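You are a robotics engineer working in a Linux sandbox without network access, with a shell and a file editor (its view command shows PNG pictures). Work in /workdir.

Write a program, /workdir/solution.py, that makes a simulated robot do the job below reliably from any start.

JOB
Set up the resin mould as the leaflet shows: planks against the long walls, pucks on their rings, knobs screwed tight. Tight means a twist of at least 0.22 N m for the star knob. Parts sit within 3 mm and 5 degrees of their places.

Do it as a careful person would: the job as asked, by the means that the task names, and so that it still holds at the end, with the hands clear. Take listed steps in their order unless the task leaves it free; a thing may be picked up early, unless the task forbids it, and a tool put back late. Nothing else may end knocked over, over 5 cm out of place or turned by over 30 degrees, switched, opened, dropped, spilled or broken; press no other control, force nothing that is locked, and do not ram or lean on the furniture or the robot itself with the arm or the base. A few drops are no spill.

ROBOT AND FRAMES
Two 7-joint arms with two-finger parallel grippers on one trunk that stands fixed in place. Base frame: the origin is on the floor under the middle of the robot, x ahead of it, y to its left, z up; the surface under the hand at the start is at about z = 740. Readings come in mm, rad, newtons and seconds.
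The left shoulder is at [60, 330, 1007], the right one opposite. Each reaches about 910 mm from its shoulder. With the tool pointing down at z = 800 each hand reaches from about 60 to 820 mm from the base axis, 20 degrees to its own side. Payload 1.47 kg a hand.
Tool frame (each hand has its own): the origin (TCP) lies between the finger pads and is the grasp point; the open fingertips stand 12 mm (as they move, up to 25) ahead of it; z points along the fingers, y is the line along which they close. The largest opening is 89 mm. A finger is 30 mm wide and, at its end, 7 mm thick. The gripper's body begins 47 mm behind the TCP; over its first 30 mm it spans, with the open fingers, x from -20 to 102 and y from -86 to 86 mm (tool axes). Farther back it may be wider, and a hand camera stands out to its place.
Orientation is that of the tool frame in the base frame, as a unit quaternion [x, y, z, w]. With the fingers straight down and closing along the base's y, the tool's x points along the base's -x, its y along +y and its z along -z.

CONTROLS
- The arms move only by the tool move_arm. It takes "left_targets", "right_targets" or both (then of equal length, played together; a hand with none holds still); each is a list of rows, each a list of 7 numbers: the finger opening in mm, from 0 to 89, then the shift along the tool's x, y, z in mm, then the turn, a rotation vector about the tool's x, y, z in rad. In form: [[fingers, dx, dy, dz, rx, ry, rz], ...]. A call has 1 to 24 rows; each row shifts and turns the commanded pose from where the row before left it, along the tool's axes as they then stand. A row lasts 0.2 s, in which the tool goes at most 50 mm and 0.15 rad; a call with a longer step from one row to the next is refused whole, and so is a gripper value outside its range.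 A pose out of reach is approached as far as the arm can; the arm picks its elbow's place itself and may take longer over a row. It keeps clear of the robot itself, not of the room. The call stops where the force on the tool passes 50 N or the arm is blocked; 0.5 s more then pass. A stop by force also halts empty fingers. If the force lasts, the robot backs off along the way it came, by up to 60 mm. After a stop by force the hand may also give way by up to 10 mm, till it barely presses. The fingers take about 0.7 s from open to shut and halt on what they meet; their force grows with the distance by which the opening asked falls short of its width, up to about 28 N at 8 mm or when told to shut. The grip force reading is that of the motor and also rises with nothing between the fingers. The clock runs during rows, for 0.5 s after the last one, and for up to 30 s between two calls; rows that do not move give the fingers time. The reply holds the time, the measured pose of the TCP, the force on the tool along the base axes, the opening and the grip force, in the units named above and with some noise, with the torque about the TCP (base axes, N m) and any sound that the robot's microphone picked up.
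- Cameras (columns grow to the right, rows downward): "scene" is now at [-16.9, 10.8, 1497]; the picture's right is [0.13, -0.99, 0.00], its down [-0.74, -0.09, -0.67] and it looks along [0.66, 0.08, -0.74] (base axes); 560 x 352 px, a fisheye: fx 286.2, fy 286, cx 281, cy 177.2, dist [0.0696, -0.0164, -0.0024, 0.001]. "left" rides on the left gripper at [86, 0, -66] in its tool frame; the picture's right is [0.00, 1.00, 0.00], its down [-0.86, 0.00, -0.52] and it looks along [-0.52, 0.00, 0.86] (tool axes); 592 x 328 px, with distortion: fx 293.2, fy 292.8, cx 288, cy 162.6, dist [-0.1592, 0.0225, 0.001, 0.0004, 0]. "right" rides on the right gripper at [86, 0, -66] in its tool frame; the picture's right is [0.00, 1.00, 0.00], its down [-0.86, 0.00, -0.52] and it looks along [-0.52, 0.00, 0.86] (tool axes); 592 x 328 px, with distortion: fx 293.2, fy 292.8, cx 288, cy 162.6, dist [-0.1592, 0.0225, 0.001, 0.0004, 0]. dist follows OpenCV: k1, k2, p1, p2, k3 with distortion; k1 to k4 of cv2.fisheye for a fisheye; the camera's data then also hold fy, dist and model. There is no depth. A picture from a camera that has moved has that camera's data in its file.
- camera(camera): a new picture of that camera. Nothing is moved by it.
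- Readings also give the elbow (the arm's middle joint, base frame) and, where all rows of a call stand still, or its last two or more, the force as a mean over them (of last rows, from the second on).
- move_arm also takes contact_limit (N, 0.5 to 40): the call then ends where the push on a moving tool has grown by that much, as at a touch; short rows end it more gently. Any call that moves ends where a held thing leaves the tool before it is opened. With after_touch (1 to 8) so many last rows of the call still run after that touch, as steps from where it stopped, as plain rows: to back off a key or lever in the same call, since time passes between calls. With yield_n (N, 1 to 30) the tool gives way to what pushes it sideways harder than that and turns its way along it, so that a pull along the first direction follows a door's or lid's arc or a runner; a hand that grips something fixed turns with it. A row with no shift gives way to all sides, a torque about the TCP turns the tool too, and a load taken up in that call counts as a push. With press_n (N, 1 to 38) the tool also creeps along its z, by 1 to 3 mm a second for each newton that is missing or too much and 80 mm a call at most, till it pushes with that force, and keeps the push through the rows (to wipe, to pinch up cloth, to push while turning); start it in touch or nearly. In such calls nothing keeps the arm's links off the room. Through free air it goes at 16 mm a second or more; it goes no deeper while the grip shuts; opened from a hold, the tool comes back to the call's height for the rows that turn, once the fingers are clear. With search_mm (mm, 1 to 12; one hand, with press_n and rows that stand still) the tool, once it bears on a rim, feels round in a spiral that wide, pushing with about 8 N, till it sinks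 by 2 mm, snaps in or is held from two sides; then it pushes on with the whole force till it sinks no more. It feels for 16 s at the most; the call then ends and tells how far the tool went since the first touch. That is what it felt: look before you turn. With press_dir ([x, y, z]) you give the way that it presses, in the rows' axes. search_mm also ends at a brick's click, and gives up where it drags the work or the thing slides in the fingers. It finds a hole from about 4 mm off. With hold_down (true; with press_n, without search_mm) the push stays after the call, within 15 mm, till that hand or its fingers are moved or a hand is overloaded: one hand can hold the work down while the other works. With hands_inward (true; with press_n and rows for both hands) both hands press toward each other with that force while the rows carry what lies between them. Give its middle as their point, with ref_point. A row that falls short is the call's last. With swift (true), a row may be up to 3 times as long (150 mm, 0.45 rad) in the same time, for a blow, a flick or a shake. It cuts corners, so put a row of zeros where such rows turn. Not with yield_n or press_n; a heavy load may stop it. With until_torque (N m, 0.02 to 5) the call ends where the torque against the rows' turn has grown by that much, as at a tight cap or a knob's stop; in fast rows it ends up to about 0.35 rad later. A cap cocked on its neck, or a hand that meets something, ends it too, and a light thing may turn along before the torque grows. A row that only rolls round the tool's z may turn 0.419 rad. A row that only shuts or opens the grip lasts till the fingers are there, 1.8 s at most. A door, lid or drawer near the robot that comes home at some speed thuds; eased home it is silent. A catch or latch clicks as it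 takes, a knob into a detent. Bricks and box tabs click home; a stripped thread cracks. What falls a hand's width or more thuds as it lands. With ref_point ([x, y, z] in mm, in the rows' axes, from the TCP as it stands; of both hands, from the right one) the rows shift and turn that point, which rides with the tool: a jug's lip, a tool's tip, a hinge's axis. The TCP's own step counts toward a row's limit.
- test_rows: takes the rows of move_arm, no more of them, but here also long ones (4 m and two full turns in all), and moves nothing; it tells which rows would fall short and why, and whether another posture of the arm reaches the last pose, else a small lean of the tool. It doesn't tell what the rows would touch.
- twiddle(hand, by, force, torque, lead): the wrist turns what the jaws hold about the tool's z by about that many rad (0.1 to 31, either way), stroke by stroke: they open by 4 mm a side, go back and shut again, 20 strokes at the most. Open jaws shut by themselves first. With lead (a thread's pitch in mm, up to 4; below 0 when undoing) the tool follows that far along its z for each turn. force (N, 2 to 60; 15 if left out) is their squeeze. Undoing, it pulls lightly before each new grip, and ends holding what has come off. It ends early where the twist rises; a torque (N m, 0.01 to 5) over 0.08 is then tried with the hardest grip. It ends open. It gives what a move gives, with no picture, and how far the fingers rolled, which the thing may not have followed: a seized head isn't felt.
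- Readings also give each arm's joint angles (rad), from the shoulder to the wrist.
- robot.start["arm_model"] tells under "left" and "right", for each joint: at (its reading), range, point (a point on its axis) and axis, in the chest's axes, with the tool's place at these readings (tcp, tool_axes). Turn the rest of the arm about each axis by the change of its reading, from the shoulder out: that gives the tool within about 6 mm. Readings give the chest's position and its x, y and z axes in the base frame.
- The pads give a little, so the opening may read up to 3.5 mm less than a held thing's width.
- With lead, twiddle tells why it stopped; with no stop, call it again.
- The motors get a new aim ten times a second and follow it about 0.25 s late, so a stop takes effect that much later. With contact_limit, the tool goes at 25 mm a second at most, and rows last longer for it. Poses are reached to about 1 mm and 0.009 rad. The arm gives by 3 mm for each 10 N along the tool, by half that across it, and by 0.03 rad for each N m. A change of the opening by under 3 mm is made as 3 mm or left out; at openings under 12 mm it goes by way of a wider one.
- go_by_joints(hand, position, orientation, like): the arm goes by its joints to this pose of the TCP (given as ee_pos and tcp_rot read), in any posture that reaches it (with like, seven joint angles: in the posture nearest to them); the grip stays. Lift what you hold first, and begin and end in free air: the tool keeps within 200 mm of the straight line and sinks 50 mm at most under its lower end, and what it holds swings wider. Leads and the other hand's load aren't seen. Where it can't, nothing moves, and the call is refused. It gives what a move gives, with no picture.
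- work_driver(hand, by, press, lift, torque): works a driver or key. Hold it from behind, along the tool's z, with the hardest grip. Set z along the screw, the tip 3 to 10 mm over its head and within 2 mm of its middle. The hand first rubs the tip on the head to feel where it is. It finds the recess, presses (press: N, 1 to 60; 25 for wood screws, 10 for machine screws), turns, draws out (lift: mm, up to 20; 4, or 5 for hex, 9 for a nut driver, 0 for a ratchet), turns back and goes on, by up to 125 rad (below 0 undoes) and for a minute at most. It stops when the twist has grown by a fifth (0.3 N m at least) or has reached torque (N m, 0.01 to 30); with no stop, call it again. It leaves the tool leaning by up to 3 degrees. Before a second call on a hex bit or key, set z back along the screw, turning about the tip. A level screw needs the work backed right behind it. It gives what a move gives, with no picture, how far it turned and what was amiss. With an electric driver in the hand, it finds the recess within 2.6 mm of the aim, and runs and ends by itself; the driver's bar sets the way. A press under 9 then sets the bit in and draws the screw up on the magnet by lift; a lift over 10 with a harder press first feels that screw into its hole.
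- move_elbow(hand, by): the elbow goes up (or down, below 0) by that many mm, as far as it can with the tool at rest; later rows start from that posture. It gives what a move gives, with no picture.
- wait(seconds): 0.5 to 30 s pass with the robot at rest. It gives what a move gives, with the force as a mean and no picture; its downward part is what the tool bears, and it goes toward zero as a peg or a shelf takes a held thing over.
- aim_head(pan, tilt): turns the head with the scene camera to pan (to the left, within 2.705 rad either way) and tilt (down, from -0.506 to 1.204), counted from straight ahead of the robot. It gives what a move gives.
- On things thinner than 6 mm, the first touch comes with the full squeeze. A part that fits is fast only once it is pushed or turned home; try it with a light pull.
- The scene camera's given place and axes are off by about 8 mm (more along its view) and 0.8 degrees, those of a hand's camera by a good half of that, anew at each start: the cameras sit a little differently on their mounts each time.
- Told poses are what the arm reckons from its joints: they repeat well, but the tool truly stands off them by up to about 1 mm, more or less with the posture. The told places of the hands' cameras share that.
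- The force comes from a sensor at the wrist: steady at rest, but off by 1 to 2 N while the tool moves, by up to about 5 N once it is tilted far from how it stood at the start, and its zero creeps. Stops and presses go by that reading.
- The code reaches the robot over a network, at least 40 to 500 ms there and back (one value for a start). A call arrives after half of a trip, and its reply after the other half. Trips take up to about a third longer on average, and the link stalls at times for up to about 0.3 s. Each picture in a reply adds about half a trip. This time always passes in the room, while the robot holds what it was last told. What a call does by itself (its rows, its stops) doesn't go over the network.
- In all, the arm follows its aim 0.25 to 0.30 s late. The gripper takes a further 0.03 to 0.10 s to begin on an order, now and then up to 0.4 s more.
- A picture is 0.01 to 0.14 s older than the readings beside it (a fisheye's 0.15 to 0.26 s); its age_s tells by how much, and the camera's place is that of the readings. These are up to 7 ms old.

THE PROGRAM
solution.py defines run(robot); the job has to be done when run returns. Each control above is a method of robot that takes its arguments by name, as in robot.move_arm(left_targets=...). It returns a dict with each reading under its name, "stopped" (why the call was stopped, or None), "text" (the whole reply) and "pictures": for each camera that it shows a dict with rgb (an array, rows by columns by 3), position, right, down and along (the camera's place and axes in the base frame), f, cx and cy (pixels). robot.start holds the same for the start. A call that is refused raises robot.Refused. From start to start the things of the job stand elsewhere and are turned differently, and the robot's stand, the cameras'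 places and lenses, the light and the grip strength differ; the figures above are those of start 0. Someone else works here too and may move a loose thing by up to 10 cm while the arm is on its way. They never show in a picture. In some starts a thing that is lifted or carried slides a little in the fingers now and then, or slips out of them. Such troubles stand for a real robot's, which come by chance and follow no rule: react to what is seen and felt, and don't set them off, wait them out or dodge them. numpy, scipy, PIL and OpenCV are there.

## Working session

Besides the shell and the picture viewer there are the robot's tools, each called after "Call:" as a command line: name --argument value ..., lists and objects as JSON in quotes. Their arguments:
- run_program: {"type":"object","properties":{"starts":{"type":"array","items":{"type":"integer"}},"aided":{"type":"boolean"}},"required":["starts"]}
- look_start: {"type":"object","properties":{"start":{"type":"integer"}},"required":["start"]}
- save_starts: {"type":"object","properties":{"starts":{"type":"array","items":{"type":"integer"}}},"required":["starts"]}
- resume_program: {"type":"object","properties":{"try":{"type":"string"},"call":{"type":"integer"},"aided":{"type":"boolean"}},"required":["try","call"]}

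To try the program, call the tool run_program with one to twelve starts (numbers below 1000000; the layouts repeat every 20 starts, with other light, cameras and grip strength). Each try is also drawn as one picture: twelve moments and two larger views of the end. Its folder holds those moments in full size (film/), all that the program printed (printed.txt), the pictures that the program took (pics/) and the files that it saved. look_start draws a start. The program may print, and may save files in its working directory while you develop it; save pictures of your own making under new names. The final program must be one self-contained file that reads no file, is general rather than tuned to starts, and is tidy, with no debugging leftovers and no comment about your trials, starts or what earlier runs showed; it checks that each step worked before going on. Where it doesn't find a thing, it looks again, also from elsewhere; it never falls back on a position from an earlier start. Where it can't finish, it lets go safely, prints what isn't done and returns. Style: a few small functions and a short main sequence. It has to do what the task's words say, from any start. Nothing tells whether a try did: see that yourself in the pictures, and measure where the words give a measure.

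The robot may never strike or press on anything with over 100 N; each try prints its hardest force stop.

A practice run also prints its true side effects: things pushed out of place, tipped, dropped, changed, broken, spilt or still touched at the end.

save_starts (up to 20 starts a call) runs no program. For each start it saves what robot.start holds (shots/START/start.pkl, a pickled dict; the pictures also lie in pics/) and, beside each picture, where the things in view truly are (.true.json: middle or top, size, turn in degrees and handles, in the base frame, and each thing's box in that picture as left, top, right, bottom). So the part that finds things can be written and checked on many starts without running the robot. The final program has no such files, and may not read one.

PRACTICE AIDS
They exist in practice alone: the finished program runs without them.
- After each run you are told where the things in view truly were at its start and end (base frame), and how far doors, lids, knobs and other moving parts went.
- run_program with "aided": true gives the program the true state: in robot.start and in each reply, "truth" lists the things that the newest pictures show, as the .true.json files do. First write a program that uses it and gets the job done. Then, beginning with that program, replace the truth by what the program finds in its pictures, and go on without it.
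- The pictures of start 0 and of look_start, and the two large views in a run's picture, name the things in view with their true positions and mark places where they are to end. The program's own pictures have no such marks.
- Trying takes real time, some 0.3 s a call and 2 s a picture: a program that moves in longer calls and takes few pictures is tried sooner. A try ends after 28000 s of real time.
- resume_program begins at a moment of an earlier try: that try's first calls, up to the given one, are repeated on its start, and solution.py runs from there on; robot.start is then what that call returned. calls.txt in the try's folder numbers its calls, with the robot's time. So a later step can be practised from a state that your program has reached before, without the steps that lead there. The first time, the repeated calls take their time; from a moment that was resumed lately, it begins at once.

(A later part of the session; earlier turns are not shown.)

```bash
cd /workdir; wc -l dev/p*.py; cat dev/build.sh; cat dev/p1*.py dev/p2*.py
```

```text
  207 dev/p1_geometry.py
  273 dev/p2_vision.py
   98 dev/p3_hand.py
  147 dev/p4_plan.py
  179 dev/p5_bench.py
  195 dev/p6_steps.py
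  141 dev/p7_fit.py
   95 dev/p8_knobs.py
  138 dev/p9_job.py
 1473 total
#!/bin/bash
cd /workdir; cat dev/p[0-9]_*.py > solution.py
for f in "$@"; do cat dev/$f.py >> solution.py; done
python3 -m pyflakes solution.py 2>/dev/null | grep -v redefinition; python3 -c "import ast;ast.parse(open('/workdir/solution.py').read())"; wc -l solution.py
"""Sets up the resin mould: walls, planks, bow tie, pucks, clamp bars and star knobs, in the leaflet's order.

Lengths are in mm and angles in degrees. A pose is a 4x4 matrix. A part's frame lies in the middle of its
underside, x along its length. The hand's frame is the tool's, turned so that z points up to the wrist.
"""
from contextlib import suppress
from dataclasses import dataclass, field, replace
from functools import cached_property
from itertools import islice, product, starmap

import cv2
import numpy as np
from numpy.linalg import inv, norm
from scipy import ndimage
from scipy.spatial.transform import Rotation

TABLE = 740.0


class Trouble(Exception):
    """An attempt at a step failed."""


# ---------------------------------------------------------------- poses and boxes

def frame(x=0.0, y=0.0, z=0.0, yaw=0.0, pitch=0.0, roll=0.0):
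    pose = np.eye(4)
    pose[:3, :3] = Rotation.from_euler("ZYX", [yaw, pitch, roll], degrees=True).as_matrix()
    pose[:3, 3] = x, y, z
    return pose


def numbers(pose):
    """The arguments of frame() that give this pose."""
    return np.r_[pose[:3, 3], Rotation.from_matrix(pose[:3, :3]).as_euler("ZYX", degrees=True)]


def apply(pose, points):
    return np.asarray(points, float) @ pose[:3, :3].T + pose[:3, 3]


def wrap(angle):
    return (angle + 180.0) % 360.0 - 180.0


def unit(vectors):
    return vectors / (norm(vectors, axis=-1, keepdims=True) + 1e-12)


def box(x0, x1, y0, y1, z0, z1):
    """A box, as the matrix that maps the cube from -1 to 1 onto it."""
    middle = frame((x0 + x1) / 2, (y0 + y1) / 2, (z0 + z1) / 2)
    return middle @ np.diag([abs(x1 - x0) / 2, abs(y1 - y0) / 2, abs(z1 - z0) / 2, 1])


def gap(some, others):
    """The least distance between two sets of boxes, below 0 where they overlap."""
    a, b = np.broadcast_arrays(np.array(some)[:, None], np.array(others)[None])
    sides = np.concatenate([a[..., :3, :3], b[..., :3, :3]], -1).swapaxes(-1, -2)
    crossed = np.cross(sides[..., :3, None, :], sides[..., None, 3:, :]).reshape(*a.shape[:2], 9, 3)
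    axes = unit(np.concatenate([sides, crossed + 1e-6], -2))
    apart = np.abs(axes @ (a - b)[..., :3, 3:]).sum(-1) - np.abs(axes @ sides.swapaxes(-1, -2)).sum(-1)
    return apart.max(-1).min()


def hidden(points, eye, boxes):
    """Which of the points a box hides from the eye."""
    result = np.zeros(len(points), bool)
    for to_cube in map(inv, boxes):
        start = apply(to_cube, eye)
        step = apply(to_cube, points) - start + 1e-9
        low, high = (-1 - start) / step, (1 - start) / step
        enter, leave = np.minimum(low, high).max(1), np.maximum(low, high).min(1)
        result |= (enter < leave) & (enter < 0.995) & (leave > 0)
    return result


def tip_reach(opening):
    """How far the fingertips stand ahead of the grasp point."""
    return np.sqrt(55.0 ** 2 - (opening / 2 - 9) ** 2) - 30


def hand_boxes(opening):
    """Pads, finger backs, knuckles and links, then the gripper's body and its camera."""
    pad, tip = opening / 2, -tip_reach(opening)
    finger = [(15, 0, 7, 0, 38), (12, 7, 13.5, 10, 38), (15, 0, 18, 38, 55), (9, 18, 52, 54, 95)]
    boxes = [box(-x, x, side * (pad + y0), side * (pad + y1), tip + z0, tip + z1)
             for x, y0, y1, z0, z1 in finger for side in (1, -1)]
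    return np.array(boxes + [box(-22, 32, -56, 56, 47, 80), box(-56, 40, -56, 56, 78, 250),
                             box(70, 104, -18, 18, 58, 110)])


# ---------------------------------------------------------------- the parts

def rectangle(length, width):
    return np.array([(1, -1), (1, 1), (-1, 1), (-1, -1)]) * (length / 2, width / 2)


def circle(radius, x=0.0, y=0.0, lobes=0.0):
    angle = np.linspace(0, 2 * np.pi, 48, endpoint=False)
    return (radius + lobes * np.cos(6 * angle))[:, None] * np.c_[np.cos(angle), np.sin(angle)] + (x, y)


def plank_outline(right, left):
    """The straight edge, and the live edge with its widths at even steps to the right and left of the pocket."""
    stations = np.linspace(119.3, 10.5, len(right))
    return np.vstack([[(119.3, -26)], np.c_[stations, right], [(14.7, 7.3), (-14.7, 7.3)],
                      np.c_[-stations[::-1], left], [(-119.3, -26)]])


@dataclass(eq=False)
class Kind:
    name: str
    outline: np.ndarray         # of the top face, anticlockwise
    height: float
    colour: tuple               # ranges of purple, blue and brightness against the table's green
    turn: int = 180             # the least turn that leaves it unchanged
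    foot: float = 0.0           # the height at which its sides end
    plain: bool = True          # whether its sides have the colour of its top
    holes: list = field(default_factory=list)
    lie: np.ndarray = field(default_factory=frame)      # its pose in the part's frame

    @property
    def half(self):
        return self.outline.max(0)


RED = (0.58, 9), (-9, -0.15), (-9, 9)
WHITE = (0.15, 0.65), (-0.33, 0.15), (0.2, 9)
SLOT = np.array([(132.5, 6), (132.5, 2), (119.5, 2), (119.5, 6)])
GROOVE = np.array([(82.5, 144.5), (69.5, 144.5), (69.5, 132.5)])
GROOVES = np.vstack([GROOVE, GROOVE[::-1] * (-1, 1), -GROOVE, GROOVE[::-1] * (1, -1)])
RINGS = [circle(14.5, x, -6) for x in (68, -68)]
BASE = Kind("base", rectangle(240, 320), 18, WHITE, plain=False, holes=[GROOVES, rectangle(139, 239)])
LEAFLET = Kind("leaflet", rectangle(420, 30), 0, WHITE)
LONG_WALL = Kind("long wall", np.vstack([[(144, -6), (144, 6)], SLOT, SLOT[::-1] * (-1, 1), [(-144, 6), (-144, -6)]]),
                 41.3, RED, turn=360)
SHORT_WALL = Kind("short wall", rectangle(147, 12), 41.3, RED)
PALE_PLANK = Kind("pale plank", plank_outline([15, 14.3, 13.6, 15.6, 18.6, 21, 25.8, 26.2, 25.6, 26],
                                              [25.4, 24.6, 20.7, 19.2, 19.1, 18.3, 18.5, 19.3, 18.7, 19]),
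                  20, ((0.1, 0.55), (-0.9, -0.22), (0.33, 9)), turn=360, plain=False, holes=RINGS)
DARK_PLANK = Kind("dark plank", plank_outline([18.6, 19.8, 19.1, 19, 19.1, 18.6, 19.8, 21.7, 24.1, 26],
                                              [25.5, 26.4, 26, 24.5, 21.5, 17.2, 15, 13.7, 13.3, 15]),
                  20, ((0.25, 0.9), (-1.0, -0.18), (-9, 0.4)), turn=360, plain=False, holes=RINGS)
BOW_TIE = Kind("bow tie", np.array([(36, -14), (36, 14), (0, 6), (-36, 14), (-36, -14), (0, -6)]), 16,
               ((0.45, 9), (-9, -0.3), (-9, 0.5)))
PUCK = Kind("puck", circle(13.3), 17, ((-9, 9), (0.35, 9), (-9, 9)), turn=15, foot=0.8)
BAR = Kind("clamp bar", rectangle(244, 28), 14, ((0.22, 0.65), (-0.2, 0.2), (0.05, 9)), plain=False,
           holes=[circle(4.8, x) for x in (105, -105)])
KNOB = Kind("star knob", circle(15.9, lobes=-1.7), 21, ((0.15, 0.75), (-0.3, 0.3), (-9, -0.1)),
            turn=60, foot=8.0, holes=[circle(5.15)[4::8]])
WALLS, PLANKS = (LONG_WALL, SHORT_WALL), (PALE_PLANK, DARK_PLANK)
LYING = [Kind("lying " + wall.name, rectangle(2 * wall.half[0], 41.5), 11.5, RED, turn=360) for wall in WALLS]
FALLEN = dict(zip(WALLS, LYING))        # a lying wall's top faces along its y
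FALLEN[KNOB] = replace(KNOB, name="tipped star knob", turn=360, lie=frame(-11, 0, 6.8, pitch=49) @ frame(yaw=30))
FALLEN[PUCK] = replace(PUCK, name="puck on its side", turn=360, lie=frame(z=14, pitch=90) @ frame(z=-8.5))
STUDS = [(x, y) for x in (105, -105) for y in (68, -68)]
STUD_TOP = 81.0


@dataclass(eq=False)
class Part:
    kind: Kind
    pose: np.ndarray
    score: float = 1.0                              # how well the pictures showed it
    fitted: list = field(default_factory=list)      # parts that sit in it, with poses in its frame

    @property
    def upright(self):
        """Its kind, also when it has fallen over."""
        return next((kind for kind, fallen in FALLEN.items() if fallen is self.kind), self.kind)

    def is_raised(self):
        return self.pose[2, 3] > TABLE + 5

    def members(self):
        return [self] + [Part(part.kind, self.pose @ part.pose) for part in self.fitted]

    def area(self, margin=0.0):
        """The corners of its place on the table."""
        return apply(self.pose, np.c_[rectangle(*2 * (self.kind.half + margin)), np.zeros(4)])[:, :2]

    def covers(self, point):
        return cv2.pointPolygonTest(self.area().astype(np.float32), tuple(point), False) > 0

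    def clashes_with(self, other):
        """Whether the other part's middle would lie inside this one."""
        level = abs(other.pose[2, 3] - self.pose[2, 3]) < 3
        return level and other.kind is not LEAFLET and self.covers(other.pose[:2, 3])

    def lies_within(self, outline):
        """How far its corners lie inside an outline."""
        return min(cv2.pointPolygonTest(outline.astype(np.float32), tuple(corner), True) for corner in self.area())

    def boxes(self):
        x, y = self.kind.half
        if self.kind is LEAFLET:
            facing = frame(yaw=0 if self.pose[:2, 1] @ self.pose[:2, 3] > 0 else 180)
            return [self.pose @ facing @ frame(0, -y, 0, roll=-22) @ box(-x, x, 0, 6, 0, 300)]
        boxes = [self.kind.lie @ box(-x, x, -y, y, 0, self.kind.height)]
        if self.kind is BASE:
            boxes += [box(x - 4, x + 4, y - 4, y + 4, 0, STUD_TOP) for x, y in STUDS]
        return list(self.pose @ np.array(boxes + boxes_of(self.fitted)))


def boxes_of(parts):
    return [b for part in parts for b in part.boxes()]


# ---------------------------------------------------------------- seeing

ON_TABLE = np.array([4, 4, 0, 2.5, 0, 0])       # how far a first guess at a pose may be off, in frame()'s terms
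MOUNT = np.array([4, 4, 4, 0.6, 0.6, 0.6])
MOUNT_GUESSES = [frame()] + [frame(*guess) for guess in np.random.default_rng(0).normal(size=(11, 6)) * MOUNT]


def camera_pose(data):
    pose = frame(*data["position"])
    pose[:3, :3] = Rotation.from_matrix(np.c_[data["right"], data["down"], data["along"]]).as_matrix()
    return pose


def sample(image, pixels):
    pixels = pixels.astype(np.float32)
    return cv2.remap(image, pixels[..., 0], pixels[..., 1], cv2.INTER_CUBIC, borderMode=cv2.BORDER_REPLICATE)


class Picture:
    def __init__(self, data, pose, hand=None, opening=0.0):
        self.data, self.pose, self.hand = data, pose, hand
        self.rgb = data["rgb"].astype(np.float32)
        self.light = 330 * (self.rgb / 255) ** 1.5
        self.fingers = [] if hand is None else list(hand @ hand_boxes(opening)[:8])

    def project(self, points, shift=np.eye(4)):
        """The pixels of points, with the camera shifted on its mount."""
        local, k = apply(inv(self.pose @ shift), points), self.data["dist"]
        flat = local[..., :2] / np.maximum(local[..., 2:], 1e-3)
        r2 = np.clip((flat ** 2).sum(-1, keepdims=True), 1e-12, 100)
        if self.data["model"] == "fisheye":
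            angle = np.arctan(np.sqrt(r2))
            flat = flat * angle * np.polyval([*k[::-1], 1], angle ** 2) / np.sqrt(r2)
        else:
            skew = np.array([k[3], k[2]])
            flat = flat * (np.polyval([k[4], k[1], k[0], 1], r2) + 2 * (flat @ skew)[..., None]) + r2 * skew
        return flat * (self.data["f"], self.data["fy"]) + (self.data["cx"], self.data["cy"])

    def sees(self, points, boxes=()):
        pixels = self.project(points)
        seen = ((pixels > 3) & (pixels < np.array(self.rgb.shape[1::-1]) - 4)).all(1)
        seen[seen] = ~hidden(points[seen], self.pose[:3, 3], self.fingers + list(boxes))
        return seen

    def tones(self, blur):
        """How purple, blue and bright each pixel is."""
        logs = np.log(cv2.GaussianBlur(self.rgb, (0, 0), blur) + 2)
        return logs @ np.array([(1, -2, 1), (-1, 0, 1), (1 / 3, 1 / 3, 1 / 3)]).T

    @cached_property
    def green(self):
        """Where the table shows: it is the least purple thing in sight, whatever the camera's colour cast."""
        purple, blue, bright = self.tones(2.0).transpose(2, 0, 1)
        lit = bright > np.log(35)
        table = lit & (purple < np.percentile(purple[lit], 2) + 0.1)
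        usual = np.median(purple[table]), np.median(blue[table])
        purple, blue, _ = self.tones(0.9).transpose(2, 0, 1)
        return lit & (purple < usual[0] + 0.2) & (np.abs(blue - usual[1]) < 0.25)

    @cached_property
    def colours(self):
        """The tones of each pixel against those of the table around it."""
        tones = self.tones(0.6)
        sums = np.dstack([tones, np.ones(tones.shape[:2])]) * self.green[..., None]
        sums = cv2.GaussianBlur(sums, (0, 0), 40) + 0.02 * sums.mean((0, 1)) + 1e-9
        return tones - sums[..., :3] / sums[..., 3:]

    def shows(self, kind, points):
        """How well the picture has the kind's colour at these points, from 0 to 1."""
        low, high = np.array(kind.colour).T
        match = np.clip(0.5 + np.minimum(self.colours - low, high - self.colours).min(2) / 0.1, 0, 1)
        return ndimage.map_coordinates(match, self.project(points).T[::-1], order=1)

    def edge_profiles(self, pixels, normals, reach):
        """The strength of edges across each pixel, at half-pixel steps up to reach on either side."""
        across = np.arange(-reach - 0.5, reach + 0.6, 0.5)[:, None] * normals[:, None]
        along = normals[:, None, ::-1] * (1, -1)
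        strip = sum(sample(self.light, pixels[:, None] + across + step * along) for step in (-1.2, 0, 1.2)) / 3
        return norm(strip[:, 2:] - strip[:, :-2], axis=2)


def rim(outline, spacing):
    """Evenly spread points on an outline and its directions there."""
    corners = np.vstack([outline, outline[:1]])
    lengths = np.r_[0, np.cumsum(norm(np.diff(corners, axis=0), axis=1))]
    count = round(lengths[-1] / spacing)
    stations = (np.arange(count) + 0.5) * lengths[-1] / count
    side = np.searchsorted(lengths, stations) - 1
    directions = unit(corners[side + 1] - corners[side])
    return corners[side] + (stations - lengths[side])[:, None] * directions, directions


def visible_edges(picture, part, boxes):
    """Points on the part's edges that the picture should show and their directions, in the part's frame."""
    points, directions, spacing = [], [], 3.0 if part.kind.half[1] > 100 else 1.5
    for kind, pose in [(part.kind, part.kind.lie)] + [(other.kind, other.pose) for other in part.fitted]:
        eye = apply(inv(part.pose @ pose), picture.pose[:3, 3])
        for outline, z in [(kind.outline, kind.foot)] + [(o, kind.height) for o in [kind.outline] + kind.holes]:
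            at, along = rim(outline, spacing)
            shown = (((eye[:2] - at) * along[:, ::-1] * (1, -1)).sum(1) > 0.15 * eye[2]) | (z == kind.height)
            points.append(apply(pose, np.c_[at, np.full(len(at), z)])[shown])
            directions.append(along[shown] @ pose[:3, :2].T)
    points, directions = np.vstack(points), np.vstack(directions)
    seen = picture.sees(apply(part.pose, points), boxes)
    return points[seen], directions[seen]


def edge_evidence(picture, part, state, boxes, reach):
    """For points on a part's edges: the edge profile across each, by how many pixels each entry of the state
    shifts it, and whether it runs along the part."""
    def pixels(state, points):
        return picture.project(apply(part.pose @ frame(*state[:6]), points), frame(*state[6:]))

    points, directions = visible_edges(picture, replace(part, pose=part.pose @ frame(*state[:6])), boxes)
    at = pixels(state, points)
    normals = unit(pixels(state, points + 0.1 * directions) - at)[:, ::-1] * (1, -1)
    slopes = [((pixels(state + 0.01 * step, points) - at) * normals).sum(1) / 0.01 for step in np.eye(12)]
    profiles = picture.edge_profiles(at, normals, reach) if len(at) else np.zeros((0, 4 * reach + 1))
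    return profiles, np.array(slopes).T, np.abs(directions[:, 0]) > 0.7


def best_guess(profiles, slopes, weights, spread):
    """The state that lays most model edges on edges of the picture, by a narrowing random search."""
    random, best = np.random.default_rng(0), np.zeros(12)
    rows, middle = random.choice(len(profiles), 300, p=weights), profiles.shape[1] // 2
    for scale in (1.3, 0.7, 0.35, 0.18, 0.08):
        smooth = ndimage.gaussian_filter1d(profiles / (profiles + 20), 0.5 + 3 * scale, axis=1)
        smooth[:, [0, -1]] = 0
        guesses = best + random.normal(size=(2500, 12)) * spread * scale
        columns = np.clip(np.rint(2 * guesses @ slopes[rows].T).astype(int) + middle, 0, 2 * middle)
        best = guesses[(smooth[rows, columns].mean(1) - 0.002 * ((guesses / spread) ** 2).sum(1)).argmax()]
    return best


def align(pictures, part, spread, boxes=(), mount=np.zeros(6)):
    """Fits a part's edges to pictures. Gives its pose, the share of its edges found and the camera's shift."""
    state, spread, share = np.zeros(12), np.r_[spread, mount] + 1e-4, 0.0
    for reach in (40, 3, 2, 2, 2):
        evidence = [edge_evidence(picture, part, state, boxes, reach) for picture in pictures]
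        profiles, slopes, lengthwise = map(np.concatenate, zip(*evidence))
        if len(profiles) < 15:
            return part.pose, 0.0, np.eye(4)
        votes = 1 / (np.where(lengthwise, lengthwise.sum(), (~lengthwise).sum()) + 20)
        if reach == 40:
            state = best_guess(profiles, slopes, votes / votes.sum(), spread)
            continue
        peak = profiles[:, 1:-1].argmax(1) + 1
        before, top, after = (profiles[np.arange(len(peak)), peak + i] for i in (-1, 0, 1))
        offset = (peak + 0.5 * (before - after) / np.minimum(before - 2 * top + after, -1e-6)) / 2 - reach
        sharp = (top >= np.maximum(before, after)) & (top > 5)
        offset, change = np.where(sharp, offset, 0), np.zeros(12)
        trust = 60 * len(pictures) * votes * sharp * top / (top + 20)
        for _ in range(5):
            weight = trust / (1 + ((offset - slopes @ change) / (0.2 * reach)) ** 2)
            change = np.linalg.solve(slopes.T * weight @ slopes + np.diag(spread ** -2),
                                     slopes.T * weight @ offset - state / spread ** 2)
        state = state + change
        share = np.average(sharp & (np.abs(offset - slopes @ change) < 1.0), weights=votes)
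    return part.pose @ frame(*state[:6]), share, frame(*state[6:])


def colour_fit(pictures, part, boxes):
    """How much better the pictures show a part's colour on its top than around it, 1 at best."""
    on, around = [], []
    for picture, member in product(pictures, part.members()):
        points, directions = rim(member.kind.outline, 4.0)
        for shown, offset, z in (on, -3, member.kind.height + 0.5), (around, 5, 1):
            probes = np.c_[points + offset * directions[:, ::-1] * (1, -1), np.full(len(points), z)]
            probes = apply(member.pose @ member.kind.lie, probes)
            shown.extend(picture.shows(member.kind, probes[picture.sees(probes, boxes + part.boxes())]))
    return sum(on) / (len(on) + 1) - sum(around) / (len(around) + 1)


def refine(pictures, part, boxes, aslant=False):
    """Fits a resting part to pictures, whichever way it is turned. Gives it anew, with a score for the fit."""
    half = part.kind.half
    spread = ON_TABLE * (1.3, 1.3, 0, max(1, 150 / half[0]), 0, 0)
    spread += aslant * np.r_[0, 0, 8, 0, np.clip(150 / half, 4, 12)]

    def fit(turn, pitch):
        pose = part.pose @ frame(yaw=turn, pitch=pitch)
        for scale in (1, 1, 0.4) if aslant else (1,):
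            pose, share, _ = align(pictures, Part(part.kind, pose), scale * spread, boxes)
        return pose, share

    turns = range(0, part.kind.turn, 30 if half[0] < 20 else 180)
    pitches = (0, -18, 18) if aslant and half[0] > 20 else (0,)
    pose, share = max(starmap(fit, product(turns, pitches)), key=lambda fit: fit[1])
    return Part(part.kind, pose, score=(share + colour_fit(pictures, Part(part.kind, pose), boxes)) / 2)


def table_outline(picture):
    """The corners of the green table top."""
    green = ndimage.binary_opening(picture.green, iterations=2)
    _, labels, stats, _ = cv2.connectedComponentsWithStats(green.astype(np.uint8))
    green &= stats[labels, cv2.CC_STAT_AREA] > 500
    cells = np.mgrid[0:1400:5, -1200:1200:5, TABLE:TABLE + 1].reshape(3, -1).T
    cells = cells[picture.sees(cells)]
    column, row = np.rint(picture.project(cells)).astype(int).T
    if green[row, column].sum() < 1000:
        raise Trouble("the table is not in sight")
    return cv2.convexHull(cells[green[row, column], :2].astype(np.float32))[:, 0]


class Finder:
    """Lays pictures onto a grid on the table and finds parts there by their colour and outline."""

    def __init__(self, pictures, area, known=(), boxes=(), level=TABLE):
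        self.pictures, self.step = pictures, 3.0 if pictures[0].hand is None else 2.0
        corner = area.min(0) - 240
        grid = np.zeros(((area.max(0) + 240 - corner) / self.step).astype(int), np.uint8)
        cv2.fillConvexPoly(grid, ((area - corner) / self.step)[:, ::-1].astype(np.int32), 1)
        self.shape, self.index = grid.shape, np.flatnonzero(grid)
        self.cells = np.c_[np.argwhere(grid) * self.step + corner, np.full(len(self.index), level)]
        self.free = np.ones(len(self.cells), bool)
        self.seen = [picture.sees(self.cells + (0, 0, 15), boxes) for picture in pictures]
        for part in known:
            self.strike_out(part)

    def strike_out(self, part):
        self.free &= (np.abs(apply(inv(part.pose), self.cells)[:, :2]) > part.kind.half + 3).any(1)
        if part.kind in (BASE, LEAFLET) and self.pictures[0].hand is None:
            self.free &= ~hidden(self.cells, self.pictures[0].pose[:3, 3], part.boxes())

    def template(self, kind, yaws):
        """The grid steps to probes inside and outside the outline at each turn, and the probes' weights."""
        points, directions = rim(kind.outline, max(4.0, kind.half[0] / 20))
        outward = directions[:, ::-1] * (1, -1)
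        weights = 1 + np.abs(outward[:, 0]) * (kind.half[0] / kind.half[1] - 1) / 4
        depth = np.resize([4, max(4, kind.half.min() / 8)], len(points))[:, None] * outward
        probes = np.vstack([points - depth, points + 1.5 * depth]) / self.step
        steps = [np.rint(probes @ frame(yaw=yaw)[:2, :2].T).astype(int) @ (self.shape[1], 1) for yaw in yaws]
        return steps, np.r_[weights, -0.6 * weights] / weights.sum()

    def find(self, kind, count, yaws=()):
        levels, match = np.linspace(kind.foot, kind.height, 3) if kind.plain else [kind.height], 0.0045
        for picture, seen in zip(self.pictures, self.seen):
            match += seen * np.min([picture.shows(kind, self.cells + (0, 0, z)) for z in levels], axis=0)
        match /= sum(self.seen) + 0.01
        grid, found = np.full(np.prod(self.shape), 0.3, np.float32), []
        yaws = yaws or np.arange(0, kind.turn, min(260 / kind.half[0], 15))
        steps, weights = self.template(kind, yaws)
        while len(found) < count and (match * self.free > 0.5).any():
            grid[self.index] = np.where(self.free, match, 0.3)
            starts = np.flatnonzero(match * self.free > 0.5)
            starts = np.random.default_rng(0).permutation(starts)[:2500]
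            scores = np.array([grid[self.index[starts, None] + step] @ weights for step in steps])
            if scores.max() < 0.45:
                break
            yaw, start = np.unravel_index(scores.argmax(), scores.shape)
            found.append(Part(kind, frame(*self.cells[starts[start]], yaws[yaw]), score=scores.max()))
            self.strike_out(found[-1])
        for picture, seen in zip(self.pictures, self.seen):
            seen &= ~hidden(self.cells + (0, 0, 15), picture.pose[:3, 3], boxes_of(found))
        return found


def fit_mount(pictures, base, mount):
    """Fits the base and a hand camera's mount to its pictures. Gives the share of edges found and both poses."""
    def remount(mount):
        for picture in pictures:
            picture.pose = picture.hand @ mount
        return mount

    remount(mount)
    found = Finder(pictures, base.area(55)).find(BASE, 1, [numbers(base.pose)[3]])
    pose, outline = (found + [base])[0].pose, replace(BASE, holes=[])
    for kind, spread in (outline, 1), (outline, 0.6), (BASE, 0.4), (BASE, 0.4):
        pose, share, shift = align(pictures, Part(kind, pose), ON_TABLE * (spread, spread, 0, 0.4, 0, 0), mount=MOUNT)
        mount = remount(mount @ shift)
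    return share, pose, mount
```

```bash
cd /workdir; cat dev/p3*.py dev/p4*.py
```

```text
# ---------------------------------------------------------------- the arms

FLIP = np.diag([1.0, -1.0, -1.0, 1.0])
ELBOW_UP = [-0.6, -0.5, 0.0, 2.4, 0.0, 1.25, 0.0]       # the joints of either arm at rest


class Hand:
    """One arm with its gripper and camera."""

    def __init__(self, robot, side):
        self.robot, self.side, self.sign = robot, side, 1 if side == "left" else -1
        self.shoulder = np.add(robot.start["chest position"], robot.start["arm_model"][side]["point"][0])
        self.read(robot.start)
        self.grip, self.way = 89.0, None        # the opening asked for, and the plan for the part that it holds
        self.given_mount = inv(self.pose) @ camera_pose(robot.start["pictures"][side])
        self.mount = self.given_mount

    def read(self, reply):
        tool = frame(*reply[self.side + "_ee_pos"])
        tool[:3, :3] = Rotation.from_quat(reply[self.side + "_tcp_rot"]).as_matrix()
        self.pose = tool @ FLIP
        self.joints = np.array(reply[self.side + "_joint angles"])
        self.opening = reply[self.side + "_opening"]
        self.force = np.array(reply[self.side + "_ft_force"])
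        self.torque = np.array(reply[self.side + "_torque"])
        return reply["stopped"]

    def bearing(self, pose):
        x, y = pose[:2, 3] - self.shoulder[:2]
        return np.degrees(np.arctan2(y, x))

    def twist(self, pose):
        """The turn of the last joint: 0 with the camera pointing away from the shoulder."""
        return wrap(np.degrees(np.arctan2(pose[1, 0], pose[0, 0])) - self.bearing(pose))

    def slack(self, pose):
        """How far a pose lies within the arm's stretch and the wrist's ranges, below 0 if it is out of reach."""
        up = pose[:3, 2]
        wrist = pose[:3, 3] + 247 * up - self.shoulder
        wrist -= 76 * unit(wrist - up * (wrist @ up))
        span, out = norm(wrist), unit(wrist * (1, 1, 0))
        spread = np.arccos(np.clip((351 ** 2 + span ** 2 - 298 ** 2) / (2 * 351 * span), -1, 1))
        bend = np.degrees(np.arctan2(up[2], -up @ out) + np.arcsin(wrist[2] / span) - spread) - 12.7
        return min(643 - span, span - 200, 2 * (bend - 12), 2 * (162 - abs(self.twist(pose))))

    def follow(self, poses, **options):
        """Passes through the poses, one a row, and tells why it stopped early."""
        rows = []
        for before, after in zip([self.pose] + poses, poses):
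            step = FLIP @ inv(before) @ after @ FLIP
            rows.append(np.r_[self.grip, step[:3, 3], Rotation.from_matrix(step[:3, :3]).as_rotvec()].tolist())
        for first in range(0, len(rows), 24):
            stopped = self.read(self.robot.move_arm(**{self.side + "_targets": rows[first:first + 24]}, **options))
            if stopped:
                return stopped
        return None

    def path(self, start, end, step=40.0, turn=7.5):
        """Poses on the straight way between two, turning the way round that the last joint allows."""
        twist = self.twist(start)
        if start is self.pose:
            last = np.degrees(self.joints[6]) * self.sign
            twist = last + wrap(twist - last)
        change = numbers(end) - numbers(start)
        change[3] = self.twist(end) + self.bearing(end) - twist - self.bearing(start)
        count = int(max(norm(change[:3]) / step, norm(change[3:]) / turn)) + 1
        return [frame(*numbers(start) + change * (i + 1) / count) for i in range(count)]

    def move(self, pose, step=40.0, turn=7.5, **options):
        return self.follow(self.path(self.pose, pose, step, turn), **options)

    def press(self, poses):
        """Passes through the poses while it bears down with 5 N."""
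        down = FLIP[:3, :3] @ self.pose[:3, :3].T @ (0, 0, -1)
        return self.follow(poses, press_n=5, press_dir=down.tolist())

    def straighten(self, rest):
        """Brings the elbow back over the line from shoulder to hand, where the arm reaches best."""
        if np.abs(self.joints - ELBOW_UP).max() > 0.6:
            turn = Rotation.from_matrix((rest @ FLIP)[:3, :3]).as_quat()
            self.read(self.robot.go_by_joints(hand=self.side, position=rest[:3, 3].tolist(),
                                              orientation=turn.tolist(), like=ELBOW_UP))

    def set_fingers(self, opening):
        self.grip = float(opening)
        self.follow([self.pose])

    def boxes(self):
        return list(self.pose @ hand_boxes(self.opening))

    def look(self):
        self.read(self.robot.wait(seconds=0.5))
        data = self.robot.camera(camera=self.side)["pictures"][self.side]
        pose = self.pose.copy()
        pose[:3, :3] = (camera_pose(data) @ inv(self.given_mount))[:3, :3]
        return Picture(data, pose @ self.mount, pose, self.opening)


# ---------------------------------------------------------------- choosing a grasp

# For each kind: how high above its underside the fingers may end, and how far from its middle they may hold it.
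HOLDS = {LONG_WALL: ((14, 24), (0, 45, 92)), SHORT_WALL: ((12, 22), (8, 25)), PALE_PLANK: ((3,), (0,)),
         DARK_PLANK: ((3,), (0,)), BOW_TIE: ((2.5,), (0,)), PUCK: ((2.5,), (0, 6, 12)), BAR: ((2,), (32,)),
         KNOB: ((6,), (0,)), FALLEN[LONG_WALL]: ((2,), (-30, -55)), FALLEN[SHORT_WALL]: ((2,), (-45,)),
         FALLEN[PUCK]: ((8,), (0, 6, -6, 11, -11)), FALLEN[KNOB]: ((9,), (0,))}
TILTS = 0, 10, 20, 30, 40
CARRY = 97.0                # the height over the table at which a carried part clears the studs
HANDOVERS = [(0, frame(465, 0, TABLE + 160, yaw, roll=42) @ frame(z=-6)) for yaw in (0, 180)]
ROLLS = {FALLEN[KNOB]: inv(FALLEN[KNOB].lie), FALLEN[PUCK]: frame(z=16, pitch=-45) @ frame(z=-14)}     # to stand


@dataclass
class Plan:
    cost: float
    hand: Hand
    part: Part
    grasp: np.ndarray       # the hand's pose in the part's frame
    opening: float          # of the fingers before they grasp; 0 if they only drag the part
    start: np.ndarray       # the part's pose before and after, in the turn that suits the grasp
    goal: np.ndarray
    final: bool = True


def width(kind):
    return {BOW_TIE: 19, PUCK: 28, FALLEN[PUCK]: 28, KNOB: 32, FALLEN[KNOB]: 35.5}.get(kind, 2 * kind.half[1])


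def grasps(kind):
    """Poses of the hand on a part, each with a cost; a tilted hand reaches farther."""
    floors, offsets = HOLDS[kind]
    flips = (0, 180) if kind in (LONG_WALL, *PLANKS, *FALLEN.values()) else (0,)
    for flip, floor, offset, tilt in product(flips, floors, offsets, TILTS):
        middle, angle = (floor + kind.height) / 2, np.radians(tilt)
        to_tip = (middle - floor - 15 * np.sin(angle)) / np.cos(angle)
        grasp = frame(yaw=flip) @ frame(offset, 0, middle, pitch=-tilt) @ frame(z=tip_reach(width(kind)) - to_tip)
        if to_tip > -3:
            yield tilt / 10 + 0.5 * floors.index(floor) + 2 * offsets.index(offset), grasp


def fingertips(height, heading, tilt):
    """The pose of the hand whose closed fingertips reach down to a height."""
    return frame(z=height + 15 * np.sin(np.radians(tilt)), yaw=heading, pitch=-tilt) @ frame(z=tip_reach(0))


def raised(pose, height):
    return frame(z=height) @ pose


def leaned(pose, angle, pivot):
    """A wall's pose when it leans to one side about a line at this height."""
    return pose @ frame(z=pivot + abs(angle) / 10, roll=angle) @ frame(z=-pivot)


def hover(pose, grasp):
    """The hand's pose when it carries a part over this pose."""
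    droop = min(130 * abs(pose[2, 0]), 60)
    return raised(pose, max(TABLE + CARRY + droop - pose[2, 3], 42)) @ grasp


def best_turn(hand, step, pose, grasp, opening, obstacles, sweep=0):
    """Of a pose's turns by a step, the one in which the hand is most at ease, with its cost."""
    options = [(np.inf, pose)]
    for turn in range(0, 360, step):
        turned = pose @ frame(yaw=turn)
        at = turned @ grasp
        swung = [turned @ frame(yaw=yaw) @ grasp for yaw in {-sweep, sweep}]
        slack = min(map(hand.slack, swung + [hover(turned, grasp)]))
        boxes = at @ hand_boxes(opening)
        if slack > 4 and (boxes[4:, 2, 3] - np.abs(boxes[4:, 2, :3]).sum(1)).min() > TABLE + 8:
            room = gap(boxes, obstacles)
            cost = max(0, 35 - slack) / 4 + max(0, 6 - room) ** 2 / 3 + (abs(hand.twist(at)) / 110) ** 2
            options.append((cost if room > -3 else np.inf, turned))
    return min(options, key=lambda option: option[0])


def cheapest(plans):
    return min((way for way in plans if way.cost < np.inf), key=lambda way: way.cost, default=None)


def plan(hands, part, goals, obstacles):
    """The cheapest way to take a part to one of the goals in one grasp, or None. Each goal comes with a cost."""
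    kind, plans = part.kind, []
    takes = [(12, 0, 0), (7, 0, 1.5)] + ([(14, 9, 12), (14, -9, 12)] if kind in WALLS else [])
    for hand, (cost, grasp) in product(hands, grasps(kind)):
        cost += norm((hand.pose - part.pose)[:2, 3]) / 300

        def take(margin, lean, penalty):
            opening = width(kind) + margin
            effort, start = best_turn(hand, kind.turn, leaned(part.pose, lean, 28), grasp, opening, obstacles)
            return Plan(cost + effort + penalty, hand, part, grasp, opening, start, start)

        way = cheapest(starmap(take, takes))
        for extra, goal in goals if way else ():
            if goals is HANDOVERS and min((goal @ grasp)[0, 0], goal[1, 2] * hand.sign) < 0:
                continue        # a hand gives a wall from its own side, with its camera ahead
            sweep = 36 if kind is KNOB and goal[2, 3] > TABLE + 65 else 0
            effort, end = best_turn(hand, kind.turn, goal, grasp, width(kind) + 7, obstacles, sweep)
            plans.append(replace(way, cost=way.cost + effort + extra, goal=end))
    return cheapest(plans)


def plan_lift(hands, part, obstacles):
    return plan(hands, part, [(0, frame(x, 0, 55) @ part.pose) for x in (0, -40)], obstacles)


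def plan_with_rest(hands, part, goals, obstacles, places):
    """The first leg of the cheapest way to a goal that sets the part down once and grasps it anew."""
    def legs():
        for place in places[:160]:
            first = plan(hands, part, [(0, place)], obstacles)
            second = first and plan(hands, Part(part.kind, place), goals, obstacles)
            if second:
                yield replace(first, cost=first.cost + second.cost, final=False)

    return cheapest(islice(legs(), 6))


def plan_pull(hands, part, shift, obstacles):
    """The cheapest way to shift a part under closed fingertips, or None."""
    plans = []
    for hand, tilt in product(hands, TILTS[:4]):
        tips = fingertips(part.kind.height, 0, tilt)
        cost, start = best_turn(hand, 30, part.pose, tips, 0, obstacles)
        if hand.slack(shift @ start @ tips) > 10 and gap(shift @ start @ tips @ hand_boxes(0), obstacles) > 0:
            plans.append(Plan(cost + tilt, hand, part, tips, 0.0, start, shift @ start))
    return cheapest(plans)


def plan_drag(hands, part, obstacles, ground):
    """The shortest pull that leaves room to grasp a part, or None; lengthwise if the part may topple."""
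    def room(pose):
        return gap(Part(part.kind, raised(pose, 3)).boxes(), obstacles)

    drags = product((15, 30, 55, 90, 130, 180), (0, 180, 90, 270, 45, 135, 225, 315))
    for distance, heading in sorted(drags, key=lambda drag: part.kind in WALLS and drag[1] % 180 > 0):
        direction = (part.pose @ frame(yaw=heading))[:3, 0]
        shifts = [frame(*direction * d) for d in np.linspace(0, distance, 10)]
        moved, rooms = Part(part.kind, shifts[-1] @ part.pose), [room(shift @ part.pose) for shift in shifts]
        if moved.lies_within(ground) > 10 and min(rooms) > min(rooms[0], 2) - 1:
            lift, pull = plan_lift(hands, moved, obstacles), plan_pull(hands, part, shifts[-1], obstacles)
            if lift and lift.cost < 14 and pull:
                return pull
    return None
```

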